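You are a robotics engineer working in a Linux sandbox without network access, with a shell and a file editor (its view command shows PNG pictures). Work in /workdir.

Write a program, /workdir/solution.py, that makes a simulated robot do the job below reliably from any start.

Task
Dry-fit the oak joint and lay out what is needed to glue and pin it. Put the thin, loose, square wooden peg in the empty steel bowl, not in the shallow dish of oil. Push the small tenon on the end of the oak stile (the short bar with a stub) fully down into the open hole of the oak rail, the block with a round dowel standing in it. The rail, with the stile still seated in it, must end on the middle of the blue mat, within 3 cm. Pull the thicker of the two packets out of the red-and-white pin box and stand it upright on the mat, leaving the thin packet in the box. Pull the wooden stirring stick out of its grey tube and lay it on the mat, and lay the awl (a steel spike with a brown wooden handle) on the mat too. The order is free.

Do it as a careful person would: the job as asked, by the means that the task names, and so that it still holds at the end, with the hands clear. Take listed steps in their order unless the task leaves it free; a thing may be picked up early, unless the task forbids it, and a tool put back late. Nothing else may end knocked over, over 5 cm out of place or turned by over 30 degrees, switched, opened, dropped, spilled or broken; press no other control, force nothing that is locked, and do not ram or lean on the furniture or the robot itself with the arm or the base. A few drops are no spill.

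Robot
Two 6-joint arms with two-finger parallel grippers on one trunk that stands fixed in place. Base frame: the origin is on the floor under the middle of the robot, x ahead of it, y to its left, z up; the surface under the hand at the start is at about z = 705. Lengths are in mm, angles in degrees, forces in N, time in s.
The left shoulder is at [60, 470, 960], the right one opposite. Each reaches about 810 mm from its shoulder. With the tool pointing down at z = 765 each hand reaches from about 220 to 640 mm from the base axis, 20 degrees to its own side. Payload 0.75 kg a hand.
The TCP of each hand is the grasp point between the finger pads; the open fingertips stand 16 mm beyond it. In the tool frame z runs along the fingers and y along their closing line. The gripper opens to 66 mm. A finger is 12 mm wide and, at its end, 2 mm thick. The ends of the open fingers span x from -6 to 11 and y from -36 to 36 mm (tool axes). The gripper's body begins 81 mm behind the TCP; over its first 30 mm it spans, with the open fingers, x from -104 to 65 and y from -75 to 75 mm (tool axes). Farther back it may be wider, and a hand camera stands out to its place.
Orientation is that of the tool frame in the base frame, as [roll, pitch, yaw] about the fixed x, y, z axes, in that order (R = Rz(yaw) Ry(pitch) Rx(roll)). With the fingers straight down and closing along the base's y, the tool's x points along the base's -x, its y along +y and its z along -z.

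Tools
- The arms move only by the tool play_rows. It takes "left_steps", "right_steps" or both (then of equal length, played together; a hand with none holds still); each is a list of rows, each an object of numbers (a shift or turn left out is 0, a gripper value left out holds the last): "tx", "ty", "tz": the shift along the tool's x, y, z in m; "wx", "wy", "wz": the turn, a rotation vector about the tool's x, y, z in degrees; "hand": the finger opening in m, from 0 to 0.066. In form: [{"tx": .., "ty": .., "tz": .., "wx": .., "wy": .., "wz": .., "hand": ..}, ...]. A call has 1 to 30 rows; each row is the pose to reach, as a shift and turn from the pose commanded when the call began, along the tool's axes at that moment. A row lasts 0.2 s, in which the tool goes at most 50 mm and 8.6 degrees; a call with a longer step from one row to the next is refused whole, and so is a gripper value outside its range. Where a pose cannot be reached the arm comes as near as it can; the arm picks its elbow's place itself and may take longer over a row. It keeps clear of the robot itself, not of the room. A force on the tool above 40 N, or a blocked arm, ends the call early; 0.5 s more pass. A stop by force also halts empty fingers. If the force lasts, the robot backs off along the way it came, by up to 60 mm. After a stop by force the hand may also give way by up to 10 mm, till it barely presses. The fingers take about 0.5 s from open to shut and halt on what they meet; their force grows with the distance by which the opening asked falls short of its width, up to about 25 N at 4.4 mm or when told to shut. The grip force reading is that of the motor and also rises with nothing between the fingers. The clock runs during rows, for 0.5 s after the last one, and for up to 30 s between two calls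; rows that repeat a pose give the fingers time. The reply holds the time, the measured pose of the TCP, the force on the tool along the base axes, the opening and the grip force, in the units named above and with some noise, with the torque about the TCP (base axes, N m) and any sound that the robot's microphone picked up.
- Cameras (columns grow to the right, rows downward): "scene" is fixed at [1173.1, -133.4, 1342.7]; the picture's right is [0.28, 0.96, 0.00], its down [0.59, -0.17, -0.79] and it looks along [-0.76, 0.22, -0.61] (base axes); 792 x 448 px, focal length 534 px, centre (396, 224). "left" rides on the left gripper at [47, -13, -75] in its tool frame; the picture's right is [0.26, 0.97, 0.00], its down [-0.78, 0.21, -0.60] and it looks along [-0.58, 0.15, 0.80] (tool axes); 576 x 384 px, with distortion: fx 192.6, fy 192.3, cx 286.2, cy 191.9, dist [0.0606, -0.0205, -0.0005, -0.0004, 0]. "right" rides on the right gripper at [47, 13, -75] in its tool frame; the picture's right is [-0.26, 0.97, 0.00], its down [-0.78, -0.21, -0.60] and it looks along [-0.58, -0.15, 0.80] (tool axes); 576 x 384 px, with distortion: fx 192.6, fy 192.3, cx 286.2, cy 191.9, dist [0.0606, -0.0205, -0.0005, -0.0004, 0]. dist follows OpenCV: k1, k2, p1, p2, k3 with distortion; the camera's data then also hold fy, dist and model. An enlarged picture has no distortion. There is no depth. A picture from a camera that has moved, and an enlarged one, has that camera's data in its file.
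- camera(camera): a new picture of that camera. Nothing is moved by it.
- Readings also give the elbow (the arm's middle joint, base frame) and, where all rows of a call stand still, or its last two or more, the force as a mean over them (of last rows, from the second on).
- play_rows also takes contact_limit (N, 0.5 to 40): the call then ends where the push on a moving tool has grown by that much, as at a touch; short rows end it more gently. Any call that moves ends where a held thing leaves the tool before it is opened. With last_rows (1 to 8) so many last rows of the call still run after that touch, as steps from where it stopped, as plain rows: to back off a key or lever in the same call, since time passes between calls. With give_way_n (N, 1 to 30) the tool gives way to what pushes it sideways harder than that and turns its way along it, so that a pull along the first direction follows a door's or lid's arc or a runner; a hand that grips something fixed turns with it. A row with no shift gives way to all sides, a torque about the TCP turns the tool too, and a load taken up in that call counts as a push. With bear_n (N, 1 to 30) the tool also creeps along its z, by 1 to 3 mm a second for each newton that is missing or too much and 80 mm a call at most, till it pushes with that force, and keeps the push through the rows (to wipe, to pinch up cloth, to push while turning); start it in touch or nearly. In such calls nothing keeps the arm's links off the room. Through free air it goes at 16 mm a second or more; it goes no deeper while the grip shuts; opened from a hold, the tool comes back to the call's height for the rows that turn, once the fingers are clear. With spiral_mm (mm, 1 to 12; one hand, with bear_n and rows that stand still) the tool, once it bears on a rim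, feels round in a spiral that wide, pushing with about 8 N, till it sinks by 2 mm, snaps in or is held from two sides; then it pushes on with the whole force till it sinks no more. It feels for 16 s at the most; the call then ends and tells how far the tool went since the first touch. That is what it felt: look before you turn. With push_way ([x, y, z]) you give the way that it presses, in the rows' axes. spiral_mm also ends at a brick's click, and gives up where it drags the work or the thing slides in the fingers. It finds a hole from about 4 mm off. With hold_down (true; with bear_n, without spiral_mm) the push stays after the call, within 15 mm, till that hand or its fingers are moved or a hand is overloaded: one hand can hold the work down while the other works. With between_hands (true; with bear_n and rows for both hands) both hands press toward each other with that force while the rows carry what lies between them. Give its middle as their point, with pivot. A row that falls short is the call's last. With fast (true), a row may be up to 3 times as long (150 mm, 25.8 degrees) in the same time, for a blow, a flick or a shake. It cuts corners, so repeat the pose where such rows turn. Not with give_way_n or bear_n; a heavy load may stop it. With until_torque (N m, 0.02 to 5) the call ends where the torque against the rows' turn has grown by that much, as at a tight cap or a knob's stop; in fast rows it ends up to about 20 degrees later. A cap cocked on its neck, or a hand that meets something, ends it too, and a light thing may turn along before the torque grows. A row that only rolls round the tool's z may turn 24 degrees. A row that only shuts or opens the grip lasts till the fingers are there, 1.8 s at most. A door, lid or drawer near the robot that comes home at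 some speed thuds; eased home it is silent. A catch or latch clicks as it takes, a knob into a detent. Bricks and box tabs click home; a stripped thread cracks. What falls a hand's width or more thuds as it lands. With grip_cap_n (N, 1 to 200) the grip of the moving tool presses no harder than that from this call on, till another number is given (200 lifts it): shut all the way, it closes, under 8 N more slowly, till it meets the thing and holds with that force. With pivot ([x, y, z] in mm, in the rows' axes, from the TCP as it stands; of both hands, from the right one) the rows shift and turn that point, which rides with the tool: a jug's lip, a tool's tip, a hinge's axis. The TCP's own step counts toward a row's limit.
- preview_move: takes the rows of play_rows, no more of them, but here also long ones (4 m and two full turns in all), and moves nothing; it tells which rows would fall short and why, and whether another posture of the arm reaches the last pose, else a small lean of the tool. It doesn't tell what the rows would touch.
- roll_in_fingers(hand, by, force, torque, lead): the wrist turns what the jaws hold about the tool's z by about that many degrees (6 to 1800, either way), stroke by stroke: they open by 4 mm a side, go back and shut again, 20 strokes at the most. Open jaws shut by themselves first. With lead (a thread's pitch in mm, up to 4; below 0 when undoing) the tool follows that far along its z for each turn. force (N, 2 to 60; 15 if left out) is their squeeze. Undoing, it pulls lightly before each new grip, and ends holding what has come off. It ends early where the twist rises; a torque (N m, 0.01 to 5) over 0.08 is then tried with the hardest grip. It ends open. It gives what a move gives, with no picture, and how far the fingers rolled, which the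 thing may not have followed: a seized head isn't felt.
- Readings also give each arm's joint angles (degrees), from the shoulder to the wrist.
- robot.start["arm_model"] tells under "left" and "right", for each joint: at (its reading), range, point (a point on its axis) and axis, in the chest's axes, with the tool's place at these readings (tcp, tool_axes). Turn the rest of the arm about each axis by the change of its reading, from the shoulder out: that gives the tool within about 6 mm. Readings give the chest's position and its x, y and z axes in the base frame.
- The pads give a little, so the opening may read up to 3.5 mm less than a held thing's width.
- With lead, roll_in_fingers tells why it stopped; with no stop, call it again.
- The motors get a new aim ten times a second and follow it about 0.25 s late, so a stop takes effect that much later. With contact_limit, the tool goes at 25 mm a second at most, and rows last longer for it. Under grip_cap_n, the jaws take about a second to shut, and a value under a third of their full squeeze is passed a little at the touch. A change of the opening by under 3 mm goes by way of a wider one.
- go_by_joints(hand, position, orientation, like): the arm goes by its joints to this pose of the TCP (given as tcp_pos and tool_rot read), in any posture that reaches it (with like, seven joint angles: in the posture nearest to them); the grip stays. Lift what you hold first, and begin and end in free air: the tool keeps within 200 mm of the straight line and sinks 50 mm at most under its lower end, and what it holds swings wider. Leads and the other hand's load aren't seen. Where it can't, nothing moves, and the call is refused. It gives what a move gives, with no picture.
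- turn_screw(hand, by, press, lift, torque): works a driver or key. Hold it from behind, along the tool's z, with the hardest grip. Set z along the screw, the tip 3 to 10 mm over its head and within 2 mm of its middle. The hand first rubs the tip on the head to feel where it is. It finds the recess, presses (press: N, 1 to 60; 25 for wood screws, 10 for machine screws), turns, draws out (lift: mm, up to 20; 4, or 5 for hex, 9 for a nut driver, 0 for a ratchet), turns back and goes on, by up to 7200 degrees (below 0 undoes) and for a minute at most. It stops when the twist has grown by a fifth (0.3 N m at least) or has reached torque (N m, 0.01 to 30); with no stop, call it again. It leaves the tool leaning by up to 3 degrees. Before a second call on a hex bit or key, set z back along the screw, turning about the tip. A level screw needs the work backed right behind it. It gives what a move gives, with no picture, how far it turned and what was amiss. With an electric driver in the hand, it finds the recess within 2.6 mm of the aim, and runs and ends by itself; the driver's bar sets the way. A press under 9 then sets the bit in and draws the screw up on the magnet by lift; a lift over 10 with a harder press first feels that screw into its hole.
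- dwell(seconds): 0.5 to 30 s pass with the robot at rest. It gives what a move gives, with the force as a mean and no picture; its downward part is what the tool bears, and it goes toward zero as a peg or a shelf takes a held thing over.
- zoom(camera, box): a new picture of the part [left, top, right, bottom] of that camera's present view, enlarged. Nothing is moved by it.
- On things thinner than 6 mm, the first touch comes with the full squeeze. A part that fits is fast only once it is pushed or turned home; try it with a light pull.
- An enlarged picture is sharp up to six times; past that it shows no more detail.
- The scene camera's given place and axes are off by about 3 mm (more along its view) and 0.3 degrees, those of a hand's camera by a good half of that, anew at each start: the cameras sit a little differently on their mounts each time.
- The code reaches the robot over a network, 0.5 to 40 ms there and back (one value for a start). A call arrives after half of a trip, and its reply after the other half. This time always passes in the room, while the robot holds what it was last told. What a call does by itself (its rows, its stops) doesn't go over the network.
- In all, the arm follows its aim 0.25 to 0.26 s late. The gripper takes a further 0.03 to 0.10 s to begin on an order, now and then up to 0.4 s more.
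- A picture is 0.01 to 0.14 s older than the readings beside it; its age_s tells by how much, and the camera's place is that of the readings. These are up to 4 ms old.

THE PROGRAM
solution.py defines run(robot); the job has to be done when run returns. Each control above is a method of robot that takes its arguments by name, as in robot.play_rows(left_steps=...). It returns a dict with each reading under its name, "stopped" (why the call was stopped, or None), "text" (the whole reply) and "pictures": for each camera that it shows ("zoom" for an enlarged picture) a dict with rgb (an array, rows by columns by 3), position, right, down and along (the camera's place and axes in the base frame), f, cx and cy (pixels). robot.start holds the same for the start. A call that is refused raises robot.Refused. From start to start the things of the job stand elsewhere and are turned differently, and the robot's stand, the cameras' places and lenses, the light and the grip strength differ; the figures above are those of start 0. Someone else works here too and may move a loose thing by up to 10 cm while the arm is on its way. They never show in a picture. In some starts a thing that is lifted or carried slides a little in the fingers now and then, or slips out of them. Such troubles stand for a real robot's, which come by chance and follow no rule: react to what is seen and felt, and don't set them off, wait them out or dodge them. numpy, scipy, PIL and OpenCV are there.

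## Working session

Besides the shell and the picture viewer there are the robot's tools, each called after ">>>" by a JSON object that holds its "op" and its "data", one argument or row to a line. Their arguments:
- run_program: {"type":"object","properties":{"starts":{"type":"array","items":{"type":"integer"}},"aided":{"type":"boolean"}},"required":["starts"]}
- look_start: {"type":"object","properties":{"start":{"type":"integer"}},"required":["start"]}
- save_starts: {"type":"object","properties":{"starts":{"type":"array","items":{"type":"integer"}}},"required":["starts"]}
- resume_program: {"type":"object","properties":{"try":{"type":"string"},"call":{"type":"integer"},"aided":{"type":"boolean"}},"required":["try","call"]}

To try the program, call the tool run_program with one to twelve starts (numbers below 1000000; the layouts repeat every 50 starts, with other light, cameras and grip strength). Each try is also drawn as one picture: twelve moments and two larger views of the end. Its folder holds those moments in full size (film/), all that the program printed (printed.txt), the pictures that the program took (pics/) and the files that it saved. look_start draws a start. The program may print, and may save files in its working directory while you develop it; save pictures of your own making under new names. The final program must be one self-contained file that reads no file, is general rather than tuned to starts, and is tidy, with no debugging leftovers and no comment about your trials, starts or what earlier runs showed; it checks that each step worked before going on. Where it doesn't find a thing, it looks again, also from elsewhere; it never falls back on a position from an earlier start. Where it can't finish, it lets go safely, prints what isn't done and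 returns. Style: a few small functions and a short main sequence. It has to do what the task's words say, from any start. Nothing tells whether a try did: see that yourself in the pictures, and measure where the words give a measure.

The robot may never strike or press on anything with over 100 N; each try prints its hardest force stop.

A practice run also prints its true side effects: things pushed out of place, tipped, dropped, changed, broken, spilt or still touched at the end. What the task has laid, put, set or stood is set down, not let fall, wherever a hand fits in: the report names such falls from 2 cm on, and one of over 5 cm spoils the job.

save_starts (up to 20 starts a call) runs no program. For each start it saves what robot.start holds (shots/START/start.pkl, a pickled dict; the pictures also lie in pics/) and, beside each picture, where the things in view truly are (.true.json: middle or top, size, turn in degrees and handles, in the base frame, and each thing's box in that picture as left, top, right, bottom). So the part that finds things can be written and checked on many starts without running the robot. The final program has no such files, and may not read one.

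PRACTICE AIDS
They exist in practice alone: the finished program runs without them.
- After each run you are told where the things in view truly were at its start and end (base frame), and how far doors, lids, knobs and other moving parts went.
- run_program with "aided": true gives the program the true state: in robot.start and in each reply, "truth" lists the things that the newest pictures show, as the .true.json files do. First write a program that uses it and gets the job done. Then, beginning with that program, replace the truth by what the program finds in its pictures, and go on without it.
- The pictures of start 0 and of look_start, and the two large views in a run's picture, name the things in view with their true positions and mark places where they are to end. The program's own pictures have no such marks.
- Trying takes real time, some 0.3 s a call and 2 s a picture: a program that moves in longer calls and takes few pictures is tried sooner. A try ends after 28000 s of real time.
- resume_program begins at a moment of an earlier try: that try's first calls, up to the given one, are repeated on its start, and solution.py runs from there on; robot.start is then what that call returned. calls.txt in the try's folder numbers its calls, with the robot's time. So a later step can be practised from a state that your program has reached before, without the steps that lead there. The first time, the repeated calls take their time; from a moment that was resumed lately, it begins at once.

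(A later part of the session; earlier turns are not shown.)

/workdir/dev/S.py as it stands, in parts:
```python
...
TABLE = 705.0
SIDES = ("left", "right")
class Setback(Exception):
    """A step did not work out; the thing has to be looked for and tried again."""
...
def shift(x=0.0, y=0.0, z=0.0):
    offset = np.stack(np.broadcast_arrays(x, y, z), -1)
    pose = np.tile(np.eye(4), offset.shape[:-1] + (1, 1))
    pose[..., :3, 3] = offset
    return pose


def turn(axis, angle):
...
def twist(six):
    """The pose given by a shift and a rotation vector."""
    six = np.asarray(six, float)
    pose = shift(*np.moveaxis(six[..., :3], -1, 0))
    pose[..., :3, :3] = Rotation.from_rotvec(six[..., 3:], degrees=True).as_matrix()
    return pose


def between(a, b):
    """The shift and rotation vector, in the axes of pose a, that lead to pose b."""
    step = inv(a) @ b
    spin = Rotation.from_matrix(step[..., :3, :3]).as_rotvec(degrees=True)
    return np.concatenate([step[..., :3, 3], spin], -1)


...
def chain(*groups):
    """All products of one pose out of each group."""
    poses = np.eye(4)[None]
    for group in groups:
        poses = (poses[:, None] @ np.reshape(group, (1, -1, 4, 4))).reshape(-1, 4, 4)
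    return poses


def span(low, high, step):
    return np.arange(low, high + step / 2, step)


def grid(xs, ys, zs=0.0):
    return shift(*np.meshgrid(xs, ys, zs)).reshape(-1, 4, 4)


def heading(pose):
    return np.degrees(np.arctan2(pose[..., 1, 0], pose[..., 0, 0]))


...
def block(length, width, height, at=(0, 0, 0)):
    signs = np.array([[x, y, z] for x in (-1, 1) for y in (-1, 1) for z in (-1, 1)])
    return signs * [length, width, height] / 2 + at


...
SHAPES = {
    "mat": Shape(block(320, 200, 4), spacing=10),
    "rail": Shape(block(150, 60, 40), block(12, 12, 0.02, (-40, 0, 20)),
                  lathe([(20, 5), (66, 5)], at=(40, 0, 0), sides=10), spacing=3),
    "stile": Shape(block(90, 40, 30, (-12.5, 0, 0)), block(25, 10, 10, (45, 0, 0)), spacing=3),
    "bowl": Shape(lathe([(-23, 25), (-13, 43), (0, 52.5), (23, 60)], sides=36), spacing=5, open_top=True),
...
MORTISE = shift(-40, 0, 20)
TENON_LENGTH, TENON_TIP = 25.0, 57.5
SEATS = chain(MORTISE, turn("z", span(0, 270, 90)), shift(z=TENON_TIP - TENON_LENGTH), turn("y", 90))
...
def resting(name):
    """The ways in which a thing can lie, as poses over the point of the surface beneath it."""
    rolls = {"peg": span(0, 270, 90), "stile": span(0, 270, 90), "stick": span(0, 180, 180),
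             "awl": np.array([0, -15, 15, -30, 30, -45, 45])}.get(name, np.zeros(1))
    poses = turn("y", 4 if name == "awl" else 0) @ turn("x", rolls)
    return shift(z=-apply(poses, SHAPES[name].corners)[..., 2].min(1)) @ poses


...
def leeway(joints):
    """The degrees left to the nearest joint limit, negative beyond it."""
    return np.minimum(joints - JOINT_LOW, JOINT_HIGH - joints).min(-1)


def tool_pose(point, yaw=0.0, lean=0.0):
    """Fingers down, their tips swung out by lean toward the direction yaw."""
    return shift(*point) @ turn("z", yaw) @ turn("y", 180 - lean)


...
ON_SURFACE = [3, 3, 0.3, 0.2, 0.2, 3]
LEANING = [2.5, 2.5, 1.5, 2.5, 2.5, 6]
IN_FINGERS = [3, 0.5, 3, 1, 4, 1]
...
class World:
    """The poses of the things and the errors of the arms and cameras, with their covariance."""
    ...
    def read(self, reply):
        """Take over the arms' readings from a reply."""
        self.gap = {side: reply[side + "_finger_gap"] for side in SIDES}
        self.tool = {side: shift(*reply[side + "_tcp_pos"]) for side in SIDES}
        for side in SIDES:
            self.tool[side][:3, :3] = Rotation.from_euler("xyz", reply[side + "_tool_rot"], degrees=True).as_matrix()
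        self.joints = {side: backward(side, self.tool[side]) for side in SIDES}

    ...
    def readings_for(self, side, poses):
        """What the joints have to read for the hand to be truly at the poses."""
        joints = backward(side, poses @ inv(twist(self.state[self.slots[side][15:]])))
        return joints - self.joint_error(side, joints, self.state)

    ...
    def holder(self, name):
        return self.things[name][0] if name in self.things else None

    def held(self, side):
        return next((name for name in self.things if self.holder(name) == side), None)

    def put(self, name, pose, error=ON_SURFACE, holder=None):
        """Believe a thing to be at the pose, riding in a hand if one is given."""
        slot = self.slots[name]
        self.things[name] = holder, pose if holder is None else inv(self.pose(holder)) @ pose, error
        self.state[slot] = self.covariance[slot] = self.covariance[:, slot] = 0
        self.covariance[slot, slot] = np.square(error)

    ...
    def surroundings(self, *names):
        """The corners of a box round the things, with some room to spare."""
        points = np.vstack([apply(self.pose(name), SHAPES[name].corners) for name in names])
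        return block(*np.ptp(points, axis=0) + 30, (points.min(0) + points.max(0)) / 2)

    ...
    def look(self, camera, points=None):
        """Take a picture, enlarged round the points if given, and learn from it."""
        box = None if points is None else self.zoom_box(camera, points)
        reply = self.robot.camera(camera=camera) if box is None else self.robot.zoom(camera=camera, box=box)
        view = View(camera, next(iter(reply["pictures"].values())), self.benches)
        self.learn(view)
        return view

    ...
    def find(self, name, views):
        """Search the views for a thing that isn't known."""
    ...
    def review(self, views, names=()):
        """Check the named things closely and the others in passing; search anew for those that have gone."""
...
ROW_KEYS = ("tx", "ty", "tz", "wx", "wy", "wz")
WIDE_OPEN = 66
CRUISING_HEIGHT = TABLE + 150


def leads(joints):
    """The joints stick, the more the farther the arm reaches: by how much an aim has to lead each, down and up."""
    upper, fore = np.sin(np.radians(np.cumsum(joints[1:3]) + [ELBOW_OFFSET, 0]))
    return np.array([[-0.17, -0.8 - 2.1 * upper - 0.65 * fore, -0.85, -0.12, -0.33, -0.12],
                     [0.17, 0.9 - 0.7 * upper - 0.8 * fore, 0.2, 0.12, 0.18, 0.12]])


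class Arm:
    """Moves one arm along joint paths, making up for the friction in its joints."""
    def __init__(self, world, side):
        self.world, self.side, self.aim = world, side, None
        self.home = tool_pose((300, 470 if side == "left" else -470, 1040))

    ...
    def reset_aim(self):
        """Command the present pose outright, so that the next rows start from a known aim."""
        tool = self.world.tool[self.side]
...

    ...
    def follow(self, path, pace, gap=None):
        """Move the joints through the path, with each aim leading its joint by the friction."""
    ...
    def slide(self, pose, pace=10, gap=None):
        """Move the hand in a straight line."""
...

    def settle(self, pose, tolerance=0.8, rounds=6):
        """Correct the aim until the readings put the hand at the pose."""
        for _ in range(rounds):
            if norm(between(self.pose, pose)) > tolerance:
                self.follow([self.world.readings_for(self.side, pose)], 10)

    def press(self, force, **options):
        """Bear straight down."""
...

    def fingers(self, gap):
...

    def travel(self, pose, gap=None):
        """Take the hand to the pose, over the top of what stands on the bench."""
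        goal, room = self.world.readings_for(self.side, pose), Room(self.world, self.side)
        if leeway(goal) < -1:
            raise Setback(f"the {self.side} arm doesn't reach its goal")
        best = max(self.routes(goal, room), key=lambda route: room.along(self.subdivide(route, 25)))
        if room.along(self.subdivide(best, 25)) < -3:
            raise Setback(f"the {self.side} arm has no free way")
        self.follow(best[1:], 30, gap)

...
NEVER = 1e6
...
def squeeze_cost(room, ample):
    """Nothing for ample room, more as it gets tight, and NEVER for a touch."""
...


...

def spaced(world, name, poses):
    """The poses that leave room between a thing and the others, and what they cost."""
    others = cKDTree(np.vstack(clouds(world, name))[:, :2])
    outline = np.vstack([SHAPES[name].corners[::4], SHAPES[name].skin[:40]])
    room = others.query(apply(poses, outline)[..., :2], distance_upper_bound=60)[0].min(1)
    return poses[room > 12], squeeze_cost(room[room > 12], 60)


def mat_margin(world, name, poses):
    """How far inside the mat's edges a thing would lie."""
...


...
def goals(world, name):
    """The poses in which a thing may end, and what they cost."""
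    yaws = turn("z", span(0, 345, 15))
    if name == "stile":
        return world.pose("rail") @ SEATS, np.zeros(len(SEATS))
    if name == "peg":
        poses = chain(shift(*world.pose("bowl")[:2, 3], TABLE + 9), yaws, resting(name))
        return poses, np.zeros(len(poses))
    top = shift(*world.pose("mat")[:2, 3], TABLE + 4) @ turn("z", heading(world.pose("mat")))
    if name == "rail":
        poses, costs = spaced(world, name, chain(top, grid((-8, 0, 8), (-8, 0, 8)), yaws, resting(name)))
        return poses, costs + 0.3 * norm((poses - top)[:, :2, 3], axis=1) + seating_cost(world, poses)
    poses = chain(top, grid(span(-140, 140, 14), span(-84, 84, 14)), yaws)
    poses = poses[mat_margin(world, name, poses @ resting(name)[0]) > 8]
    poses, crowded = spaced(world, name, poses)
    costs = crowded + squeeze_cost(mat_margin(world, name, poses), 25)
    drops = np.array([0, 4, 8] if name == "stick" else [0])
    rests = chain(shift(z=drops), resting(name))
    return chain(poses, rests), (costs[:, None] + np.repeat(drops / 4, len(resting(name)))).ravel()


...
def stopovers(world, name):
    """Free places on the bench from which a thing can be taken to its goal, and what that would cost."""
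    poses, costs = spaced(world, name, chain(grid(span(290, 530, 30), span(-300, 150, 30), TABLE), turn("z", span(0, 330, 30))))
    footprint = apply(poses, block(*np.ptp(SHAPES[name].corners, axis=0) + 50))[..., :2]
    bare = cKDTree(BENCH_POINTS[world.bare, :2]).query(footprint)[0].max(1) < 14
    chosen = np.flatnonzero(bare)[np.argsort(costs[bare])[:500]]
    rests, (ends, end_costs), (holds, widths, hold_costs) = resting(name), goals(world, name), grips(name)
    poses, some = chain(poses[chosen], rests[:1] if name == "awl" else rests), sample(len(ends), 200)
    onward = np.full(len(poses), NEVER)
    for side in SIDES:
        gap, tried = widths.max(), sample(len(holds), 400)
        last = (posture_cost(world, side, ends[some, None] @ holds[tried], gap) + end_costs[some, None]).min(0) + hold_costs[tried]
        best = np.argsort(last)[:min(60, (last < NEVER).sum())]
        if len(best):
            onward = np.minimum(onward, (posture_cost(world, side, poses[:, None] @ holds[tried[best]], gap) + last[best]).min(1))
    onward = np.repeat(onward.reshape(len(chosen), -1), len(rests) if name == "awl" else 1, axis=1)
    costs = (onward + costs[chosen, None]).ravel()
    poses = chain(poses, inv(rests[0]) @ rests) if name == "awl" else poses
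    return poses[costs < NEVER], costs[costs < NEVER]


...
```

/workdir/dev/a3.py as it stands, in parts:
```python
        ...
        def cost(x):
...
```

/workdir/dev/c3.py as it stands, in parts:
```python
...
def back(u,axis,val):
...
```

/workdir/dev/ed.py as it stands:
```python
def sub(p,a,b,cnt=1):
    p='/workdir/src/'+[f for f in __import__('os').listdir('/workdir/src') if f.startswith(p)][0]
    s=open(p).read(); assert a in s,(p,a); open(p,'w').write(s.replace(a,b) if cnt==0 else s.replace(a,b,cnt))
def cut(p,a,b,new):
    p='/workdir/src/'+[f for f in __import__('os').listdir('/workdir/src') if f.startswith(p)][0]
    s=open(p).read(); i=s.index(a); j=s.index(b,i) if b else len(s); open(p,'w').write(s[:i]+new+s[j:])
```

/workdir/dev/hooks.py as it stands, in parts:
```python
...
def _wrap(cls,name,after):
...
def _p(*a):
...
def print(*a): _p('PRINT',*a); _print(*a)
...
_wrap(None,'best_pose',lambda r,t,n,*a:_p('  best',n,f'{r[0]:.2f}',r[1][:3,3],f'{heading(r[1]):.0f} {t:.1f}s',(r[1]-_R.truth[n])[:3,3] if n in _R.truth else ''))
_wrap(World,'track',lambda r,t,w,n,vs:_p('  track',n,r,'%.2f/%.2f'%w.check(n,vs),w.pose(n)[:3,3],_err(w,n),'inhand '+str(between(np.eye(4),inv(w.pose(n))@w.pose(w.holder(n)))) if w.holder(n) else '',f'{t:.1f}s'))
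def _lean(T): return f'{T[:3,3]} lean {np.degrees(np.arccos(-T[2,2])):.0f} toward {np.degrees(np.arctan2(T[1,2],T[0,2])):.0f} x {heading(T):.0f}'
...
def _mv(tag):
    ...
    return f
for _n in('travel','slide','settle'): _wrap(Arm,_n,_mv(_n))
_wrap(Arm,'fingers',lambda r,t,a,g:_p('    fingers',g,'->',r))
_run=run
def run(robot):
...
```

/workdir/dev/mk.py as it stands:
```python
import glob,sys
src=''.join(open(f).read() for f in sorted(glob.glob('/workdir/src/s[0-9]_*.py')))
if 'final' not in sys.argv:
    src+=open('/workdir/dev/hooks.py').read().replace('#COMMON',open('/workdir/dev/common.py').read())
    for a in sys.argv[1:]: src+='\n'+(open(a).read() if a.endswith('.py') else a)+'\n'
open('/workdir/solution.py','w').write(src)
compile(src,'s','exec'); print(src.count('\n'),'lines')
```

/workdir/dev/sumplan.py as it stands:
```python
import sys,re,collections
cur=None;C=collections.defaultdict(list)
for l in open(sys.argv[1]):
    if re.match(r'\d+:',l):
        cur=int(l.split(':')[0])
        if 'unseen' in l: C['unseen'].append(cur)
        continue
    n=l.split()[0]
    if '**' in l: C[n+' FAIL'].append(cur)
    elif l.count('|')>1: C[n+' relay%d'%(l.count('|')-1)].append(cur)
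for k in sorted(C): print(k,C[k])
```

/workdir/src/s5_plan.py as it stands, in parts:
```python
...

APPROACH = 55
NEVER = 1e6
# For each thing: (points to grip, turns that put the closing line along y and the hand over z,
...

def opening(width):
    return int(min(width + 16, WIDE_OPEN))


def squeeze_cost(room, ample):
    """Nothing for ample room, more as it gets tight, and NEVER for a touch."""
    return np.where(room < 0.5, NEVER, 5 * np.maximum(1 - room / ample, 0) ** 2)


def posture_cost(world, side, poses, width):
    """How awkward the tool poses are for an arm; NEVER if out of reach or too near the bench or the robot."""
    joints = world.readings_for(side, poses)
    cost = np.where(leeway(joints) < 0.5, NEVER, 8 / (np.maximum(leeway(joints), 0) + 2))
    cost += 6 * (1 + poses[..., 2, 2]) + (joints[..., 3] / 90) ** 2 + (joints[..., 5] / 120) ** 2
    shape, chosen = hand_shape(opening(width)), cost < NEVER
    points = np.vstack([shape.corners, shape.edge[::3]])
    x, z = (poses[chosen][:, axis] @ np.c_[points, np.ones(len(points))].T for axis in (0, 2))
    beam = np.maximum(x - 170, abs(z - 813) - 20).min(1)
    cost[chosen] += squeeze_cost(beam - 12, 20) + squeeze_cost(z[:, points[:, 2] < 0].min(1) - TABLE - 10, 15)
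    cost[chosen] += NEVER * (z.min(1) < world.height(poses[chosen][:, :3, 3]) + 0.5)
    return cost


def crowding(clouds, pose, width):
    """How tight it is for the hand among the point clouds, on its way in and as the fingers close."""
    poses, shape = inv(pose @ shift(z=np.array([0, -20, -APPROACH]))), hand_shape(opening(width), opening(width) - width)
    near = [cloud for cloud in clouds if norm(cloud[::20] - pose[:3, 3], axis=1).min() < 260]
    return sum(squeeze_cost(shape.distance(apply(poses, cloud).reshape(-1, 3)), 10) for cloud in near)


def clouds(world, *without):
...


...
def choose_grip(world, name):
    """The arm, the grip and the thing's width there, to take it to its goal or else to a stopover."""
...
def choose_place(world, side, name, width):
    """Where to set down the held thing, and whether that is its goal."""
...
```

```bash
cd /workdir/dev; cat /tmp/p1.txt | cut -c1-170 | head -14; python3 - <<'E'
from ed import *
sub('s5','''    return poses[room > 12], squeeze_cost(room[room > 12], 60)''','''    return poses[room > 8], squeeze_cost(room[room > 8], ample) + squeeze_cost(room[room > 8] - 7.5, 12)''')
sub('s5','def spaced(world, name, poses):','def spaced(world, name, poses, ample):')
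sub('s5','yaws, resting(name)))\n        return poses, costs + 0.3','yaws, resting(name)), 35)\n        return poses, costs + 0.3')
sub('s5','''    poses = chain(top, grid(span(-140, 140, 14), span(-84, 84, 14)), yaws)
    poses = poses[mat_margin(world, name, poses @ resting(name)[0]) > 8]
    poses, crowded = spaced(world, name, poses)
    costs = crowded + squeeze_cost(mat_margin(world, name, poses), 25)
''','''    poses = chain(top, grid(span(-140, 140, 10), span(-80, 80, 10)), yaws)
    poses, costs = spaced(world, name, poses[mat_margin(world, name, poses) > 3], 35)
    costs += squeeze_cost(mat_margin(world, name, poses) - 2.5, 15) + 4 - norm((poses - top)[:, :2, 3], axis=1) / 40
''')
sub('s5','turn("z", span(0, 330, 30))))\n','turn("z", span(0, 330, 30))), 60)\n')
sub('s5','end_costs[some, None]).min(0) + hold_costs','end_costs[some, None]).min(0, initial=NEVER) + hold_costs')
E
export OMP_NUM_THREADS=1 OPENBLAS_NUM_THREADS=1; (python3 t_plan.py $(seq 0 19) > /tmp/pa.txt &  python3 t_plan.py $(seq 20 39) > /tmp/pb.txt; wait); cat /tmp/pa.txt /tmp/pb.txt > /tmp/p1.txt; python3 sumplan.py /tmp/p1.txt; grep stile /tmp/p1.txt | cut -c1-170 | sort | uniq -c;  grep rail /tmp/p1.txt | grep -o 'y-\?[0-9]* ' | sort | uniq -c
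```

```text
0: rail x 289.0
   peg | r lean 15>-176 [ 0. -0. 16.] -> [355.  65.] y-120 lean 15>60
   rail | r lean 15>90 [4. 0. 8.] -> [ 580. -160.] y60 lean 15>60
   stile | r lean 23>0 [-11.   0.   8.] -> [ 560. -195.] y150 lean 68>-30
   packet | l lean 38>0 [-24.   0.  50.] -> [524. -62.] y-75 lean 38>-75
   stick | l lean 51>0 [-35.  -0. -17.] -> [ 350. -120.] y-60 lean 30>-60 | r lean 0>-177 [ 71.  -0. -14.] -> [ 608. -216.] y-120 lean 0>123
   awl | l lean 30>-47 [-46.  -3.  10.] -> [ 350. -120.] y-60 lean 26>-60 | r lean 3>-60 [-39.   0.   3.] -> [ 510. -244.] y105 lean 3>105 5s
1: rail x 414.0
   peg | r lean 23>4 [-3.  0. 17.] -> [312. 121.] y75 lean 23>75
   rail | r lean 15>90 [4. 0. 8.] -> [ 580. -160.] y60 lean 15>60
   stile | r lean 23>0 [-11.   0.   8.] -> [ 560. -195.] y150 lean 68>-30
   packet | l lean 38>0 [-24.   0.  50.] -> [524. -62.] y-75 lean 38>-75
   stick | l lean 51>0 [-35.  -0. -17.] -> [ 350. -120.] y-60 lean 30>-60 | r lean 0>-177 [ 71.  -0. -14.] -> [ 608. -216.] y-120 lean 0>123
   awl | l lean 24>-18 [-35.  -3.  10.] -> [320. -90.] y-90 lean 18>-90 | r lean 3>-90 [-39.   0.   3.] -> [ 510. -244.] y105 lean 3>105 4s
awl FAIL [13, 18]
awl relay1 [0, 1, 2, 3, 4, 5, 6, 7, 8, 9, 10, 11, 12, 14, 15, 16, 17, 19, 20, 21, 22, 23, 24, 25, 26, 27, 28, 29, 30, 31, 32, 33, 34, 35, 36, 37, 38, 39]
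peg relay1 [10, 16, 21, 32, 33, 35]
stick relay1 [0, 1, 2, 3, 4, 5, 6, 7, 8, 9, 10, 11, 12, 13, 14, 15, 16, 17, 18, 19, 20, 21, 22, 23, 24, 25, 26, 27, 28, 29, 30, 31, 32, 33, 34, 35, 36, 37, 38, 39]
stile relay1 [8, 15, 17, 30, 39]
      4    stile | r lean 23>0 [-11.   0.   8.] -> [ 552. -238.] y135 lean 68>-45
      4    stile | r lean 23>0 [-11.   0.   8.] -> [ 560. -145.] y150 lean 68>-30
     17    stile | r lean 23>0 [-11.   0.   8.] -> [ 560. -195.] y150 lean 68>-30
      5    stile | r lean 30>0 [-12.   0.   8.] -> [ 590. -160.] y-90 lean 60>90
      5    stile | r lean 30>0 [-12.   0.   8.] -> [ 591. -120.] y-165 lean 60>15
      1    stile | r lean 7>180 [-7.  0.  5.] -> [290. -30.] y120 lean 7>-60 | r lean 30>120 [-12.   0.   8.] -> [ 491. -120.] y-75 lean 60>105
      1    stile | r lean 7>180 [-7.  0.  5.] -> [290. -30.] y120 lean 7>-60 | r lean 30>120 [-12.   0.   8.] -> [530. -70.] y180 lean 60>-0
      1    stile | r lean 7>180 [-7.  0.  5.] -> [350. -60.] y0 lean 7>180 | r lean 30>0 [-12.   0.   8.] -> [ 495. -230.] y120 lean 60>-60
      1    stile | r lean 7>180 [-7.  0.  5.] -> [350. -60.] y0 lean 7>180 | r lean 30>0 [-12.   0.   8.] -> [ 502. -188.] y135 lean 60>-45
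      1    stile | r lean 7>180 [-7.  0.  5.] -> [350. -90.] y0 lean 7>180 | r lean 30>0 [-12.   0.   8.] -> [ 495. -230.] y120 lean 60>-60
      5 y-0 
      1 y-90 
      6 y15 
      2 y30 
      5 y45 
     21 y60 
```

```bash
cd /workdir/src; cat > s6_task.py <<'E'
# ---------------------------------------------------------------- the work

ORDER = ("peg", "rail", "stile", "packet", "stick", "awl")
DESTINATION = {"peg": "bowl", "stile": "rail"}
LIFT = {"packet": 100, "stick": 135}
BENCH_PARTS = [block(330, 380, 130, (x, y, TABLE + 55)) for x in (370, 640) for y in (-170, 190)]
LOOKOUTS = [("right", (340, -170, 1010)), ("left", (380, 170, 1030)), ("left", (540, 290, 1000)),
            ("right", (480, -220, 960)), ("right", (300, -60, 930)), ("left", (440, 120, 960))]
ATTEMPTS, ROUNDS = 8, 3


class Worker:
    """Looks for the things and moves them with both arms."""

    def __init__(self, robot):
        self.world, self.unseen = World(robot), set()
        self.arms = {side: Arm(self.world, side) for side in SIDES}
        for arm in self.arms.values():
            arm.reset_aim()

    def arm(self, side):
        """One arm to work with, after the other has got out of its way."""
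        self.arms[SIDES[side == "left"]].park()
        return self.arms[side]

    def park(self):
        for arm in self.arms.values():
            arm.park()

    def survey(self, lookouts=0):
        """Look over the bench, from ever more places, until all things are known."""
        world, views = self.world, []
        self.park()
        for stage, lookout in enumerate([None, *LOOKOUTS]):
            if lookout is None:
                fresh = [world.look("scene", part) for part in BENCH_PARTS]
            elif not world.held(lookout[0]):
                side, point = lookout
                self.arm(side).travel(tool_pose(point), WIDE_OPEN)
                fresh = [world.look(side), world.look(side, block(200, 300, 1, (point[0] + 60, point[1], TABLE)))]
            views += fresh
            world.review(fresh)
            for name in world.missing():
                world.find(name, views)
            if stage >= lookouts and self.unseen.issuperset(world.missing()):
                break
        self.unseen = set(world.missing())

    def need(self, *names):
        """Search for what has got lost; these things must be known."""
        self.unseen -= set(names)
        if not self.unseen.issuperset(self.world.missing()):
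            self.survey()
        self.expect(*names)

    def expect(self, *names):
        for name in names:
            if name not in self.world.things:
                raise Setback(f"the {name} isn't to be seen")

    def watch(self, arm, names, wide=False, scene=False):
        """Look closely at things, and see that they are where they are believed to be."""
        world, points = self.world, self.world.surroundings(*names)
        views = [world.look(arm.side)] * wide if wide else []
        views += [world.look(camera, points) for camera in ["scene"] * scene + [arm.side]]
        world.review(views, names)
        self.expect(*names)

    def confirm(self, arm, name, hand, width):
        """See that a planned pose of the hand is still within reach and free."""
        if max(posture_cost(self.world, arm.side, hand[None], width, 2)[0],
               crowding(clouds(self.world, name), hand, width, 2)) >= NEVER:
            raise Setback(f"the hand no longer fits at the {name}")

    def pick_up(self, name):
        world = self.world
        side, hold, width = choose_grip(world, name)
        arm, planned = self.arm(side), world.pose(name)
        arm.travel(planned @ hold @ shift(z=-APPROACH), WIDE_OPEN)
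        self.watch(arm, [name], wide=True)
        if norm(between(planned @ hold, world.pose(name) @ hold)) > 25:
            raise Setback(f"the {name} has moved")
        self.confirm(arm, name, world.pose(name) @ hold, width)
        above = hold @ shift(z=-28)
        arm.slide(world.pose(name) @ above)
        self.watch(arm, [name])
        arm.settle(world.pose(name) @ above, gap=opening(width))
        arm.slide(world.pose(name) @ hold, 5, opening(width))
        arm.settle(world.pose(name) @ hold, 1.5, 2)
        if not width - 7 < arm.fingers(0) < width + 4:
            arm.let_go(width)
            raise Setback(f"the fingers missed the {name}")
        off = between(arm.pose, world.pose(name) @ hold) * [1, 0, 1, 0, 1, 0]
        world.put(name, arm.pose @ twist(off) @ inv(hold), IN_FINGERS, side)
        arm.width, axis = width, world.pose(name)[:3, 0]
        way = axis * np.sign(axis[2]) if abs(axis[2]) > 0.9 else np.array([0, 0, 1])
        arm.slide(shift(*way * LIFT.get(name, 50)) @ arm.pose)
        self.check_hold(arm, name)

    def check_hold(self, arm, name):
        """Make sure that the thing is still in the fingers, and see how it sits there."""
        if arm.has_lost():
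            raise Setback(f"the {name} has slipped out of the fingers")
        self.watch(arm, [name], scene=True)

    def hand_for(self, arm, name, pose, height=0):
        """The pose of the hand that holds the thing so high over the pose."""
        return shift(z=height) @ pose @ inv(self.world.pose(name)) @ arm.pose

    def set_down(self, name):
        world, arm = self.world, self.arm(self.world.holder(name))
        pose, final = choose_place(world, arm.side, name, arm.width)
        base = DESTINATION.get(name, "mat")
        planned, seating = world.pose(base), final and name == "stile"
        arm.travel(self.hand_for(arm, name, pose, APPROACH))
        self.check_hold(arm, name)
        self.watch(arm, [base] if final else [name], wide=True)
        if final:
            if norm((world.pose(base) - planned)[:3, 3]) > 15:
                raise Setback(f"the {base} has moved")
            pose = world.pose(base) @ inv(planned) @ pose if seating else shift(*(world.pose(base) - planned)[:2, 3]) @ pose
        self.confirm(arm, name, self.hand_for(arm, name, pose), arm.width)
        if seating:
            self.insert(arm, inv(world.pose(base)) @ pose)
        else:
            arm.slide(self.hand_for(arm, name, pose, 14))
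            self.check_hold(arm, name)
            arm.settle(self.hand_for(arm, name, pose, 12), 1.5)
            arm.slide(self.hand_for(arm, name, pose, -1), 4)
        pose = world.pose(name) if seating else come_to_rest(world, name, pose)
        world.put(name, pose, LEANING if final and name in DESTINATION else ON_SURFACE)
        arm.let_go(arm.width)
        self.watch(arm, [name], scene=True)

    def insert(self, arm, seat):
        """Feed the tenon into the mortise by sight, feel for the hole if it lands on the rim, and push it home."""
        world = self.world

        def hand(height):
            return self.hand_for(arm, "stile", world.pose("rail") @ seat, height)

        def height():
            return (arm.pose - hand(0))[2, 3]

        for above in (20, 13, 8, 4):
            arm.slide(hand(TENON_LENGTH + above), 5)
            self.watch(arm, ["stile", "rail"], scene=True)
        arm.settle(hand(TENON_LENGTH + 3), 0.7, 3)
        arm.slide(hand(TENON_LENGTH - 7), 3)
        if height() > TENON_LENGTH - 3:
            arm.press(10, spiral_mm=5)
        if height() > TENON_LENGTH - 3:
            arm.slide(hand(TENON_LENGTH + 20))
            raise Setback("the tenon didn't find the mortise")
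        arm.slide(hand(-2), 4)
        arm.press(15)

    def done(self, name):
        world = self.world
        base = DESTINATION.get(name, "mat")
        if name not in world.things or base not in world.things or world.holder(name):
            return False
        pose = inv(world.pose(base)) @ world.pose(name)
        if name == "peg":
            return norm(pose[:2, 3]) < 35 and pose[2, 3] < 10
        if name == "stile":
            return pose[2, 0] < -0.98 and norm(pose[:2, 3] - MORTISE[:2, 3]) < 5 and pose[2, 3] < SEATS[0, 2, 3] + 2
        if name == "rail":
            return norm(pose[:2, 3]) < 22
        return mat_margin(world, name, world.pose(name)) > -10

    def bring(self, name):
        """Take a thing to its goal, trying again after each setback."""
        for _ in range(ATTEMPTS):
            if self.done(name):
                return
            try:
                self.need(name, DESTINATION.get(name, "mat"))
                if not self.world.holder(name):
                    self.pick_up(name)
                self.set_down(name)
            except Setback as reason:
                print(reason)
                for arm in self.arms.values():
                    arm.has_lost()


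def run(robot):
    worker = Worker(robot)
    worker.survey(lookouts=2)
    for name in ORDER:
        worker.bring(name)
        if any(worker.world.held(side) for side in SIDES):
            break
    worker.park()
    print("not done:", [name for name in ORDER if not worker.done(name)])
E
cd ../dev; python3 - <<'E'
from ed import *
sub('s6','[world.look(arm.side)] * wide if wide else []','[world.look(arm.side)] if wide else []')
sub('s3','    def put(self','''    def missing(self):
        return [name for name in SHAPES if name not in self.things]

    def put(self''')
sub('s4','''self.world, self.side, self.aim = world, side, None''','''self.world, self.side, self.aim, self.width = world, side, None, 0''')
sub('s4','''    def settle(self, pose, tolerance=0.8, rounds=6):''','''    def settle(self, pose, tolerance=0.8, rounds=5, gap=None):''')
sub('s4','''self.follow([self.world.readings_for(self.side, pose)], 10)''','''self.follow([self.world.readings_for(self.side, pose)], 10, gap)''')
sub('s4','''    def travel(self''','''    def let_go(self, width):
        """Open the fingers and draw back."""
        self.fingers(opening(width))
        self.slide(self.pose @ shift(z=-APPROACH))
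        self.fingers(WIDE_OPEN)

    def has_lost(self):
        """Tell whether the held thing has left the fingers, and forget its place if so."""
        name = self.world.held(self.side)
        if name and self.world.gap[self.side] < self.width - 7:
            del self.world.things[name]
            return True
        return False

    def travel(self''')
sub('s5','''APPROACH = 55
''','')
sub('s4','WIDE_OPEN = 66\n','WIDE_OPEN, APPROACH = 66, 55\n')
cut('s5','def opening(width)','def squeeze_cost','')
sub('s4','def leads(joints):','''def opening(width):
    return int(min(width + 16, WIDE_OPEN))


def leads(joints):''')
sub('s5','def posture_cost(world, side, poses, width):','def posture_cost(world, side, poses, width, grace=0):')
sub('s5','np.where(leeway(joints) < 0.5, NEVER','np.where(leeway(joints) + grace < 1, NEVER')
sub('s5','squeeze_cost(beam - 12, 20) + squeeze_cost(z[:, points[:, 2] < 0].min(1) - TABLE - 10, 15)','squeeze_cost(beam + 2 * grace - 12, 20)\n    cost[chosen] += squeeze_cost(z[:, points[:, 2] < 0].min(1) + 2 * grace - TABLE - 10, 15)')
sub('s5','NEVER * (z.min(1) < world','NEVER * (z.min(1) + grace < world')
sub('s5','def crowding(clouds, pose, width):','def crowding(clouds, pose, width, grace=0):')
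sub('s5','reshape(-1, 3)), 10) for cloud in near)','reshape(-1, 3)) + grace, 10) for cloud in near)')
open('/workdir/src/s5_plan.py','a').write('''def come_to_rest(world, name, pose):
    """Where a thing will lie that is let go at the pose."""
    if name in ("stick", "awl"):
        return shift(*pose[:2, 3], world.height(pose[:3, 3])) @ turn("z", heading(pose)) @ resting(name)[0]
    return pose


''')
s=open('hooks.py').read()
s=s.replace("_p('  track',n,r,'%.2f","_p('  track',n,'%.2f").replace("for _n in('travel','slide','settle'): _wrap(Arm,_n,_mv(_n))","for _n in('travel','slide','settle'): _wrap(Arm,_n,_mv(_n))\n_wrap(Arm,'press',lambda r,t,a,f,**k:_p('    press',f,k,a.pose[:3,3],_R.log[-2][3]['text'][:300].replace('\\n',' ')))")
open('hooks.py','w').write(s)
E
python3 mk.py
```

```text
1365 lines
```

>>> {"op": "run_program", "data": {
  "starts": [0],
  "aided": true
}}

```text
start 0: the program ran to its end; ended at 520 s after 251 calls; force stops 0; side effects: stile is still touched; picture: runs/008_start0/film.png
truly, at the start (base frame, mm): square oak peg middle [278.0, -131.0, 750.0], turned -86.0 degrees; steel parts dish middle [355.0, 65.0, 728.0], turned 18.0 degrees; tenoned oak stile middle [322.0, -230.0, 720.0], turned -90.0 degrees; rail mortise top [289.0, -142.0, 717.0], turned -90.0 degrees; dowelled oak rail middle [289.0, -102.0, 725.0], turned -90.0 degrees; top side of the mat top [580.0, -160.0, 709.0], turned -90.0 degrees; thick pin packet middle [578.0, 114.0, 752.0], turned -90.0 degrees; stirring stick middle [435.0, 240.0, 808.0], turned -90.0 degrees; marking awl middle [711.0, 263.0, 725.0], turned -164.0 degrees; stick holder middle [420.0, 240.0, 760.0], turned -90.0 degrees; tight dowel middle [289.0,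 -62.0, 761.0], slid to 0.0 (shut 0.0, open 20.0); thin pin packet middle [610.0, 75.0, 763.0], turned -90.0 degrees; panel pin box middle [590.0, 100.0, 742.0], turned -90.0 degrees; non-slip mat middle [580.0, -160.0, 707.0], turned -90.0 degrees
truly, at the end (base frame, mm): square oak peg middle [354.0, 65.0, 717.0], turned 152.0 degrees; steel parts dish middle [355.0, 65.0, 728.0], turned 18.0 degrees; tenoned oak stile middle [299.0, -471.0, 1050.0], turned -179.0 degrees; rail mortise top [543.0, -163.0, 721.0], turned -180.0 degrees; dowelled oak rail middle [583.0, -163.0, 729.0], turned -180.0 degrees; thick pin packet middle [578.0, 114.0, 752.0], turned -90.0 degrees; stirring stick middle [435.0, 240.0, 808.0], turned -90.0 degrees; marking awl middle [711.0, 263.0, 725.0], turned -164.0 degrees; stick holder middle [420.0, 240.0, 760.0], turned -90.0 degrees
truly, parts that move: tight dowel slides from 0 (shut) to 20 (open) mm: 0 at the start, 0 to 0 on the way, 0 at the end; abrasives drawer slides from 0 (shut) to 380 (open) mm: 0 at the start, 0 to 0 on the way, 0 at the end; tapes drawer slides from 0 (shut) to 380 (open) mm: 0 at the start, 0 to 0 on the way, 0 at the end; sander switch turns from -12 (shut) to 12 (open) degrees: -12 at the start, -12 to -12 on the way, -12 at the end
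the stile isn't to be seen
the hand no longer fits at the stile
the stile isn't to be seen
the hand no longer fits at the stile
there is no place to set down the stile
there is no place to set down the stile
there is no place to set down the stile
not done: ['stile', 'packet', 'stick', 'awl']
calls 251 sim 520.3 cpu 233
```

```bash
cd /workdir/runs/008_start0; grep -n "GRIP\|PLACE\|PRINT" dbg.txt | cut -c1-200; awk '/GRIP stile/{c++} c==1' dbg.txt | cut -c1-260 | head -60
```

```text
29:[15 43s] GRIP peg right [ 276.7 -133.8  766.3] lean 15 toward -176 x 4 q [  52.6   35.6  100.1   11.    55.5 -141.8] site [-0.2  0.  16.3] 0.2s
48:[29 74s] PLACE peg True [354.6  62.2 719. ] 60 hand [354.5  62.1 733. ] lean 14 toward 61 x -120 0.0s
68:[46 107s] GRIP rail right [ 287.8 -100.8  733.5] lean 15 toward 90 x -90 q [ 55.3  35.5 109.8  19.1  24.1 -55.7] site [3.5 0.  8.3] 0.7s
86:[62 131s] PLACE rail True [ 579.5 -162.8  729. ] -0 hand [ 582.3 -162.7  735.8] lean 15 toward 0 x 180 0.1s
113:[87 171s] GRIP stile right [ 310.7 -232.7  727.9] lean 23 toward -0 x -180 q [ 54.8  29.1 131.7 -76.2  18.9 123.3] site [-11.   0.   8.] 0.1s
129:[103 199s] PLACE stile True [ 541.3 -161.7  781.8] 138 hand [ 541.4 -170.   791.9] lean 68 toward 89 x 89 0.0s
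172:[135 272s] PRINT the stile isn't to be seen
181:[141 284s] GRIP stile right [523.2 -88.6 738. ] lean 22 toward 112 x 112 q [33.4 67.2 42.3 21.3 68.1 90.7] site [-4.   8.9 -0. ] 0.2s
186:[145 298s] PRINT the hand no longer fits at the stile
187:[145 298s] GRIP stile left [511.1 -51.3 741.5] lean 37 toward -55 x 125 q [ 47.6  65.2  50.7   9.3  27.3 -13.2] site [-42.5  12.4  -0. ] 0.1s
204:[163 329s] PLACE stile False [320. -90. 725.] -60 hand [303.3 -61.  733. ] lean 24 toward -59 x 119 0.1s
224:[178 356s] GRIP stile right [313.5 -75.5 725.4] lean 30 toward -60 x -60 q [ 68.2  56.5  70.2 -27.3  74.1 -42.5] site [-16.8   0.4  -0. ] 0.2s
241:[191 384s] PLACE stile True [ 543.  -162.2  781.9] 170 hand [ 543.1 -161.7  798.3] lean 60 toward 89 x -91 0.0s
283:[223 454s] PRINT the stile isn't to be seen
292:[229 467s] GRIP stile right [533.1 -55.6 740.3] lean 15 toward 74 x -106 q [ 39.6  67.5  39.6   7.2  61.1 -40.6] site [-39.1  11.3  -0. ] 0.2s
297:[233 482s] PRINT the hand no longer fits at the stile
298:[233 482s] GRIP stile right [541.3 -85.5 730. ] lean 23 toward 94 x 94 q [ 33.4  66.2  46.   20.6  58.8 106.8] site [-7.3  0.9 -0. ] 0.2s
314:[249 509s] PRINT there is no place to set down the stile
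315:[249 509s] PRINT there is no place to set down the stile
316:[249 509s] PRINT there is no place to set down the stile
318:[251 520s] PRINT not done: ['stile', 'packet', 'stick', 'awl']
319:[251 520s] PRINT calls 251 sim 520.3 cpu 233
[87 171s] GRIP stile right [ 310.7 -232.7  727.9] lean 23 toward -0 x -180 q [ 54.8  29.1 131.7 -76.2  18.9 123.3] site [-11.   0.   8.] 0.1s
[88 183s]     travel right miss [-1.5 -0.7 -1.6] [-0.1 -0.  -0.2] at [ 288.1 -233.3  777.1] lead [-0.   0.  -0.1  0.6 -0.2 -1.1] F [1.4, 2.1, 5.6] 
[89 183s] look right f193 0.8s mat:0.94/0.49[ 0.  -2.5  0.1] rail:0.72/0.81[ 0.1 -2.7  0.2] stile:0.65/1.00[-0.1 -2.8 -0.1]
[90 183s] look right f346 1.0s mat:0.66/0.21[-0.1 -2.5  0.1] stile:0.70/1.00[-0.  -2.9 -0.1]
[90 183s]   track stile 0.70/2.00 [ 322.  -232.9  719.9] [-0.  -2.9 -0.1]  0.2s
[91 188s]     slide right miss [ 0.2  0.9 -0.6] [ 0.1 -0.  -0.3] at [ 300.4 -231.9  753.1] lead [-0.2  0.  -0.7 -0.1 -0.3 -0.2] F [-5.8, -7.0, 8.3] 
[92 188s] look right f315 1.0s mat:0.88/0.26[-0.  -2.5  0.1] stile:0.66/1.00[-0.  -2.9 -0.1]
[92 188s]   track stile 0.67/1.00 [ 322.  -232.9  719.9] [-0.  -2.9 -0.1]  0.1s
[97 194s]     settle right miss [-0.2 -0.8 -0.5] [-0.   0.   0.2] at [ 300.1 -233.7  753.2] lead [-0.1 -2.2  0.3 -0.1 -0.2  0.1] F [5.2, 9.2, -11.9] 
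[98 195s]     slide right miss [ 1.2  1.2 -1.3] [0.2 0.1 0. ] at [ 312.2 -231.7  726.6] lead [-0.1 -0.2 -0.6  0.8 -0.2 -0.7] F [-6.0, -6.2, 9.4] 
[99 196s]     settle right miss [0.6 1.1 0.4] [ 0.1 -0.1  0.1] at [ 311.6 -231.8  728.3] lead [ 0.2 -2.3  0.4  0.1  0.3  0.2] F [5.8, 7.4, -12.5] 
[100 197s]     fingers 0 -> 39.3
[101 199s]     slide right miss [-1.2  0.7  0.9] [0.4 0.1 0.1] at [ 310.4 -232.2  779.7] lead [ 0.1 -2.  -0.1  0.6  0.6 -0.5] F [7.8, 8.5, -12.4] 
[102 199s] look scene f3066 1.2s stile:0.76/0.79[-2.  -3.3 -1.1]
[103 199s] look right f210 0.8s mat:0.82/0.26[-0.  -2.5  0.1] rail:0.61/0.21[ 0.3 -2.8  0.2] stile:0.68/0.94[-0.3 -2.1  0.2]
[103 199s]   track stile 0.74/1.73 [ 320.7 -232.1  771.2] [-0.3 -2.1  0.2] inhand [-10.2   0.1   8.3   0.1 157.7   0.5] 0.3s
[103 199s] PLACE stile True [ 541.3 -161.7  781.8] 138 hand [ 541.4 -170.   791.9] lean 68 toward 89 x 89 0.0s
[105 210s]     travel right miss [-1.4 -2.7 -0.9] [-0.2  0.6  0.1] at [ 540.  -172.7  846. ] lead [ 0.   0.  -0.1  0.9 -0.3 -0.3] F [3.2, 0.3, 3.7] 0.6s
[106 210s] look scene f2126 1.3s mat:0.94/0.17[ 0.  -2.5  0.1] rail:0.84/0.32[ 0.3 -2.7  0.2] stile:0.29/0.94[-1.1  0.5  0.8] bowl:0.71/0.22[ 0.3 -2.5 -0.4]
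[107 210s] look right f211 1.0s mat:0.74/0.19[ 0.1 -2.4  0.1] rail:0.61/0.29[ 0.3 -2.5  0.2] stile:0.62/0.96[ 0.  -1.2  1.2] bowl:0.31/0.42[ 0.5 -2.4 -0.4] box:0.37/0.30[ 0.1 -1.9  0.5] thin :0.39/0.27[-0.1 -1.6 -0.1] tube:0.47/0.59
[107 210s]   track stile 0.62/1.91 [ 540.  -166.2  834.2] [ 0.  -1.2  1.2] inhand [-10.3   0.1   7.9   0.  156.9   0.4] 0.3s
[108 210s] look right f193 1.0s mat:0.75/0.19[ 0.2 -2.4  0.1] rail:0.77/0.28[ 0.3 -2.4  0.2] stile:0.63/0.94[ 0.  -0.3  2. ] bowl:0.63/0.39[ 0.5 -2.4 -0.4] box:0.62/0.31[ 0.1 -1.9  0.5] tube:0.58/0.37
[109 210s] look right f313 1.0s mat:0.79/0.19[ 0.2 -2.3  0.1] rail:0.77/0.27[ 0.3 -2.2  0.2] stile:0.58/0.63[ 0.1 -0.4  1.7]
[109 210s]   track rail 0.83/0.55 [ 581.3 -161.2  729.2] [ 0.3 -2.2  0.2]  0.3s
[110 219s]     slide right miss [ 0.8  0.1 -1.4] [ 0.1 -0.2 -0.4] at [ 542.2 -168.8  835.8] lead [ 0.2 -0.3 -0.7  0.5 -0.3 -0.4] F [-15.3, -5.9, 6.7] 
[111 219s] look scene f1215 1.4s mat:0.95/0.71[ 0.3 -2.3  0.1] rail:0.80/0.96[ 0.4 -2.5  0.2] stile:0.59/0.94[-1.  -2.  -0.1] bowl:0.78/0.80[ 0.6 -2.4 -0.4] box:0.77/0.55[ 0.2 -1.9  0.5] thin :0.57/0.46[-0.  -1.5 -0.1] peg:0.54/0.88[ 0.6 -2.4  0.1]
[112 219s] look right f182 1.0s mat:0.77/0.20[ 0.2 -2.3  0.1] rail:0.76/0.28[ 0.2 -2.6  0.2] stile:0.58/0.95[-0.6 -1.3  0.1] bowl:0.67/0.43[ 0.6 -2.4 -0.4] box:0.39/0.31[ 0.1 -1.9  0.5] thin :0.34/0.23[ 0.  -1.5 -0.1] tube:0.43/0.62
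[112 219s]   track rail 0.80/1.26 [ 581.2 -161.6  729.2] [ 0.2 -2.6  0.2]  0.3s
[112 219s]   track stile 0.64/1.89 [ 542.4 -161.3  826.1] [-0.6 -1.3  0.1] inhand [-10.2   0.1   7.6  -0.  156.9   0.1] 0.3s
[113 225s]     slide right miss [0.9 0.5 0.6] [0.2 0.4 0.4] at [ 542.2 -168.7  830.6] lead [ 0.1 -0.1 -0.8  0.1  0.1 -0.3] F [-11.9, -4.1, 5.2] 
[114 225s] look scene f1234 1.6s mat:0.95/0.69[ 0.3 -2.2  0.1] rail:0.80/0.97[ 0.3 -2.5  0.2] stile:0.56/0.94[ 0.2 -1.9 -0.5] bowl:0.77/0.77[ 0.6 -2.4 -0.4] box:0.77/0.54[ 0.1 -1.8  0.5] thin :0.61/0.43[ 0.  -1.4 -0.1] peg:0.52/0.88[ 0.6 -2.4  0.1]
[115 225s] look right f182 1.0s mat:0.79/0.20[ 0.2 -2.3  0.1] rail:0.74/0.27[ 0.2 -2.6  0.2] stile:0.58/0.96[ 0.3 -1.3  0.5] bowl:0.65/0.48[ 0.6 -2.4 -0.4] box:0.47/0.31[ 0.1 -1.9  0.5] thin :0.61/0.17[ 0.1 -1.4 -0.1] tube:0.69/0.56
[115 225s]   track rail 0.80/1.26 [ 581.2 -161.6  729.2] [ 0.2 -2.6  0.2]  0.3s
[115 225s]   track stile 0.61/1.89 [ 542.3 -161.3  820.5] [ 0.3 -1.3  0.5] inhand [-10.1   0.1   7.5  -0.  156.9   0.4] 0.2s
[116 231s]     slide right miss [-1.1 -0.9 -4.1] [-0.3  0.6  0. ] at [ 540.3 -170.   820.8] lead [-0.1 -0.4 -0.2  0.8  0.3 -0.4] F [-13.5, -2.5, 5.8] 
[117 231s] look scene f1271 1.4s mat:0.95/0.68[ 0.3 -2.2  0.1] rail:0.78/0.95[ 0.3 -2.5  0.2] stile:0.58/0.94[ 0.  -2.2 -0.2] bowl:0.76/0.69[ 0.6 -2.4 -0.4] box:0.76/0.53[ 0.1 -1.8  0.5] thin :0.58/0.39[ 0.1 -1.4 -0.1] peg:0.55/0.88[ 0.7 -2.4  0.1]
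[118 231s] look right f182 1.0s mat:0.76/0.22[ 0.3 -2.2  0.1] rail:0.79/0.23[ 0.3 -2.5  0.2] stile:0.56/0.95[ 0.1 -0.7 -0.1] bowl:0.56/0.48[ 0.7 -2.4 -0.4] box:0.60/0.35[ 0.1 -1.8  0.4] packe:0.34/0.23[ 0.2 -1.8 -0. ] tube:0.51/0.31
[118 231s]   track rail 0.79/1.20 [ 581.3 -161.5  729.2] [ 0.3 -2.5  0.2]  0.3s
[118 231s]   track stile 0.62/1.89 [ 540.1 -162.7  810.9] [ 0.1 -0.7 -0.1] inhand [-10.2   0.1   7.6  -0.  156.9   0.5] 0.3s
[119 236s]     slide right miss [ 0.1  0.6 -0.3] [ 0.3  0.  -0. ] at [ 541.6 -168.3  820.6] lead [ 0.1 -0.3  0.   0.4 -0.  -0.1] F [2.5, 0.2, 3.4] 
[120 236s] look scene f1271 1.5s mat:0.95/0.68[ 0.3 -2.2  0.1] rail:0.76/0.96[ 0.3 -2.5  0.2] stile:0.60/0.93[-0.5 -2.4  0.2] bowl:0.77/0.69[ 0.7 -2.4 -0.4] box:0.77/0.53[ 0.1 -1.8  0.4] thin :0.58/0.39[ 0.1 -1.4 -0.1] peg:0.57/0.88[ 0.7 -2.4  0.1]
[121 236s] look right f182 1.0s mat:0.79/0.22[ 0.3 -2.3  0.1] rail:0.72/0.26[ 0.3 -2.6  0.2] stile:0.56/0.96[ 0.5 -1.8  0.2] bowl:0.63/0.50[ 0.7 -2.4 -0.4] box:0.63/0.32[ 0.  -1.8  0.4] packe:0.43/0.21[ 0.2 -1.8 -0. ] tube:0.60/0.47
[121 236s]   track rail 0.77/1.22 [ 581.3 -161.6  729.2] [ 0.3 -2.6  0.2]  0.3s
[121 236s]   track stile 0.61/1.89 [ 541.5 -160.8  810.2] [ 0.5 -1.8  0.2] inhand [-10.2   0.1   7.6  -0.1 157.    0.5] 0.3s
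[124 243s]     settle right miss [ 0.8 -0.3 -0.5] [ 0.2  0.1 -0.3] at [ 542.3 -169.4  819.4] lead [ 0.2 -3.2  0.2  0.6 -0.1 -0.4] F [15.6, 2.7, -11.3] 
[125 245s]     slide right miss [3.4 1.  6.6] [ 0.6 -0.5  0.3] at [ 544.9 -168.1  816.6] lead [ 0.2  0.2 -0.7 -0.   0.3 -0.4] F [-11.7, -4.4, 10.7] 
[127 262s]     press 10 {'spiral_mm': 5} [ 543.8 -171.   812. ] time: 261.6 left_tcp_pos: [296.2, 470.6, 1039.6] left_tool_rot: [-179.9, 0.5, -179.1] left_contact_force: [0.0, -0.2, -0.8] left_mean force: [0.04, 0.02, -0.03] left_wrist_torque: [0.01, -0.01, 0.
[128 264s]     slide right miss [ 5.2  5.8 20.2] [ 0.5 -2.3  0.9] at [ 546.7 -163.3  810.2] lead [-0.   1.2  0.8 -1.4 -1.5 -0. ] F [-0.4, -0.9, 18.3] 
[130 267s]     press 15 {} [ 547.1 -162.9  810.4] time: 266.6 left_tcp_pos: [296.2, 470.6, 1039.6] left_tool_rot: [-179.9, 0.5, -179.1] left_contact_force: [-0.1, -0.7, 0.3] left_mean force: [0.01, -0.1, -0.05] left_wrist_torque: [-0.03, 0.03, 0.0] left_finger
[131 268s]     fingers 56 -> 56.2
[132 270s]     slide right miss [0.4 0.4 0.2] [0.3 0.1 0.1] at [ 545.5 -214.4  826.7] lead [-0.2 -3.1  0.  -0.3  0.5  0.2] F [18.5, 4.6, -11.7] 
[133 272s]     fingers 66 -> 66.1
[134 272s] look scene f2148 1.2s mat:0.53/0.21[ 0.4 -2.3  0.1] rail:0.69/0.44[-0.5 -2.   0.2] stile:0.10/0.96[ 10.2 -68.8  58.5] bowl:0.53/0.16[ 0.7 -2.4 -0.4]
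[135 272s] look right f345 1.0s mat:0.83/0.31[ 0.5 -2.2  0. ] rail:0.89/0.34[-0.2 -1.9  0.3] stile:0.17/0.94[ 10.2 -68.8  58.5] bowl:0.59/1.00[ 0.7 -2.4 -0.4] box:0.80/0.35[ 0.1 -1.6  0.5] packe:0.65/0.23[ 0.3 -1.8 -0.1] tube:0.77/0.27[ 0.2 -1.9  0.2] awl:0.09
[135 272s]   track stile 0.13/1.90 [ 547.2 -154.8  800.5] [ 10.2 -68.8  58.5]  0.3s
[135 272s]   track awl 0.16/0.80 [387.5 243.4 720. ] [-323.5  -19.6   -1. ]  0.2s
[135 272s]   best stile 0.15 [ 542.7 -163.5  782.3] 101 0.1s [  5.7 -77.5  40.3]
[135 272s]   best stile 0.38 [522.7 -85.4 729. ] -67 0.6s [-14.3   0.6 -13. ]
[135 272s]   best awl 0.29 [590.2  57.8 720.1] 2 0.6s [-120.8 -205.2   -0.9]
[135 272s] PRINT the stile isn't to be seen
```

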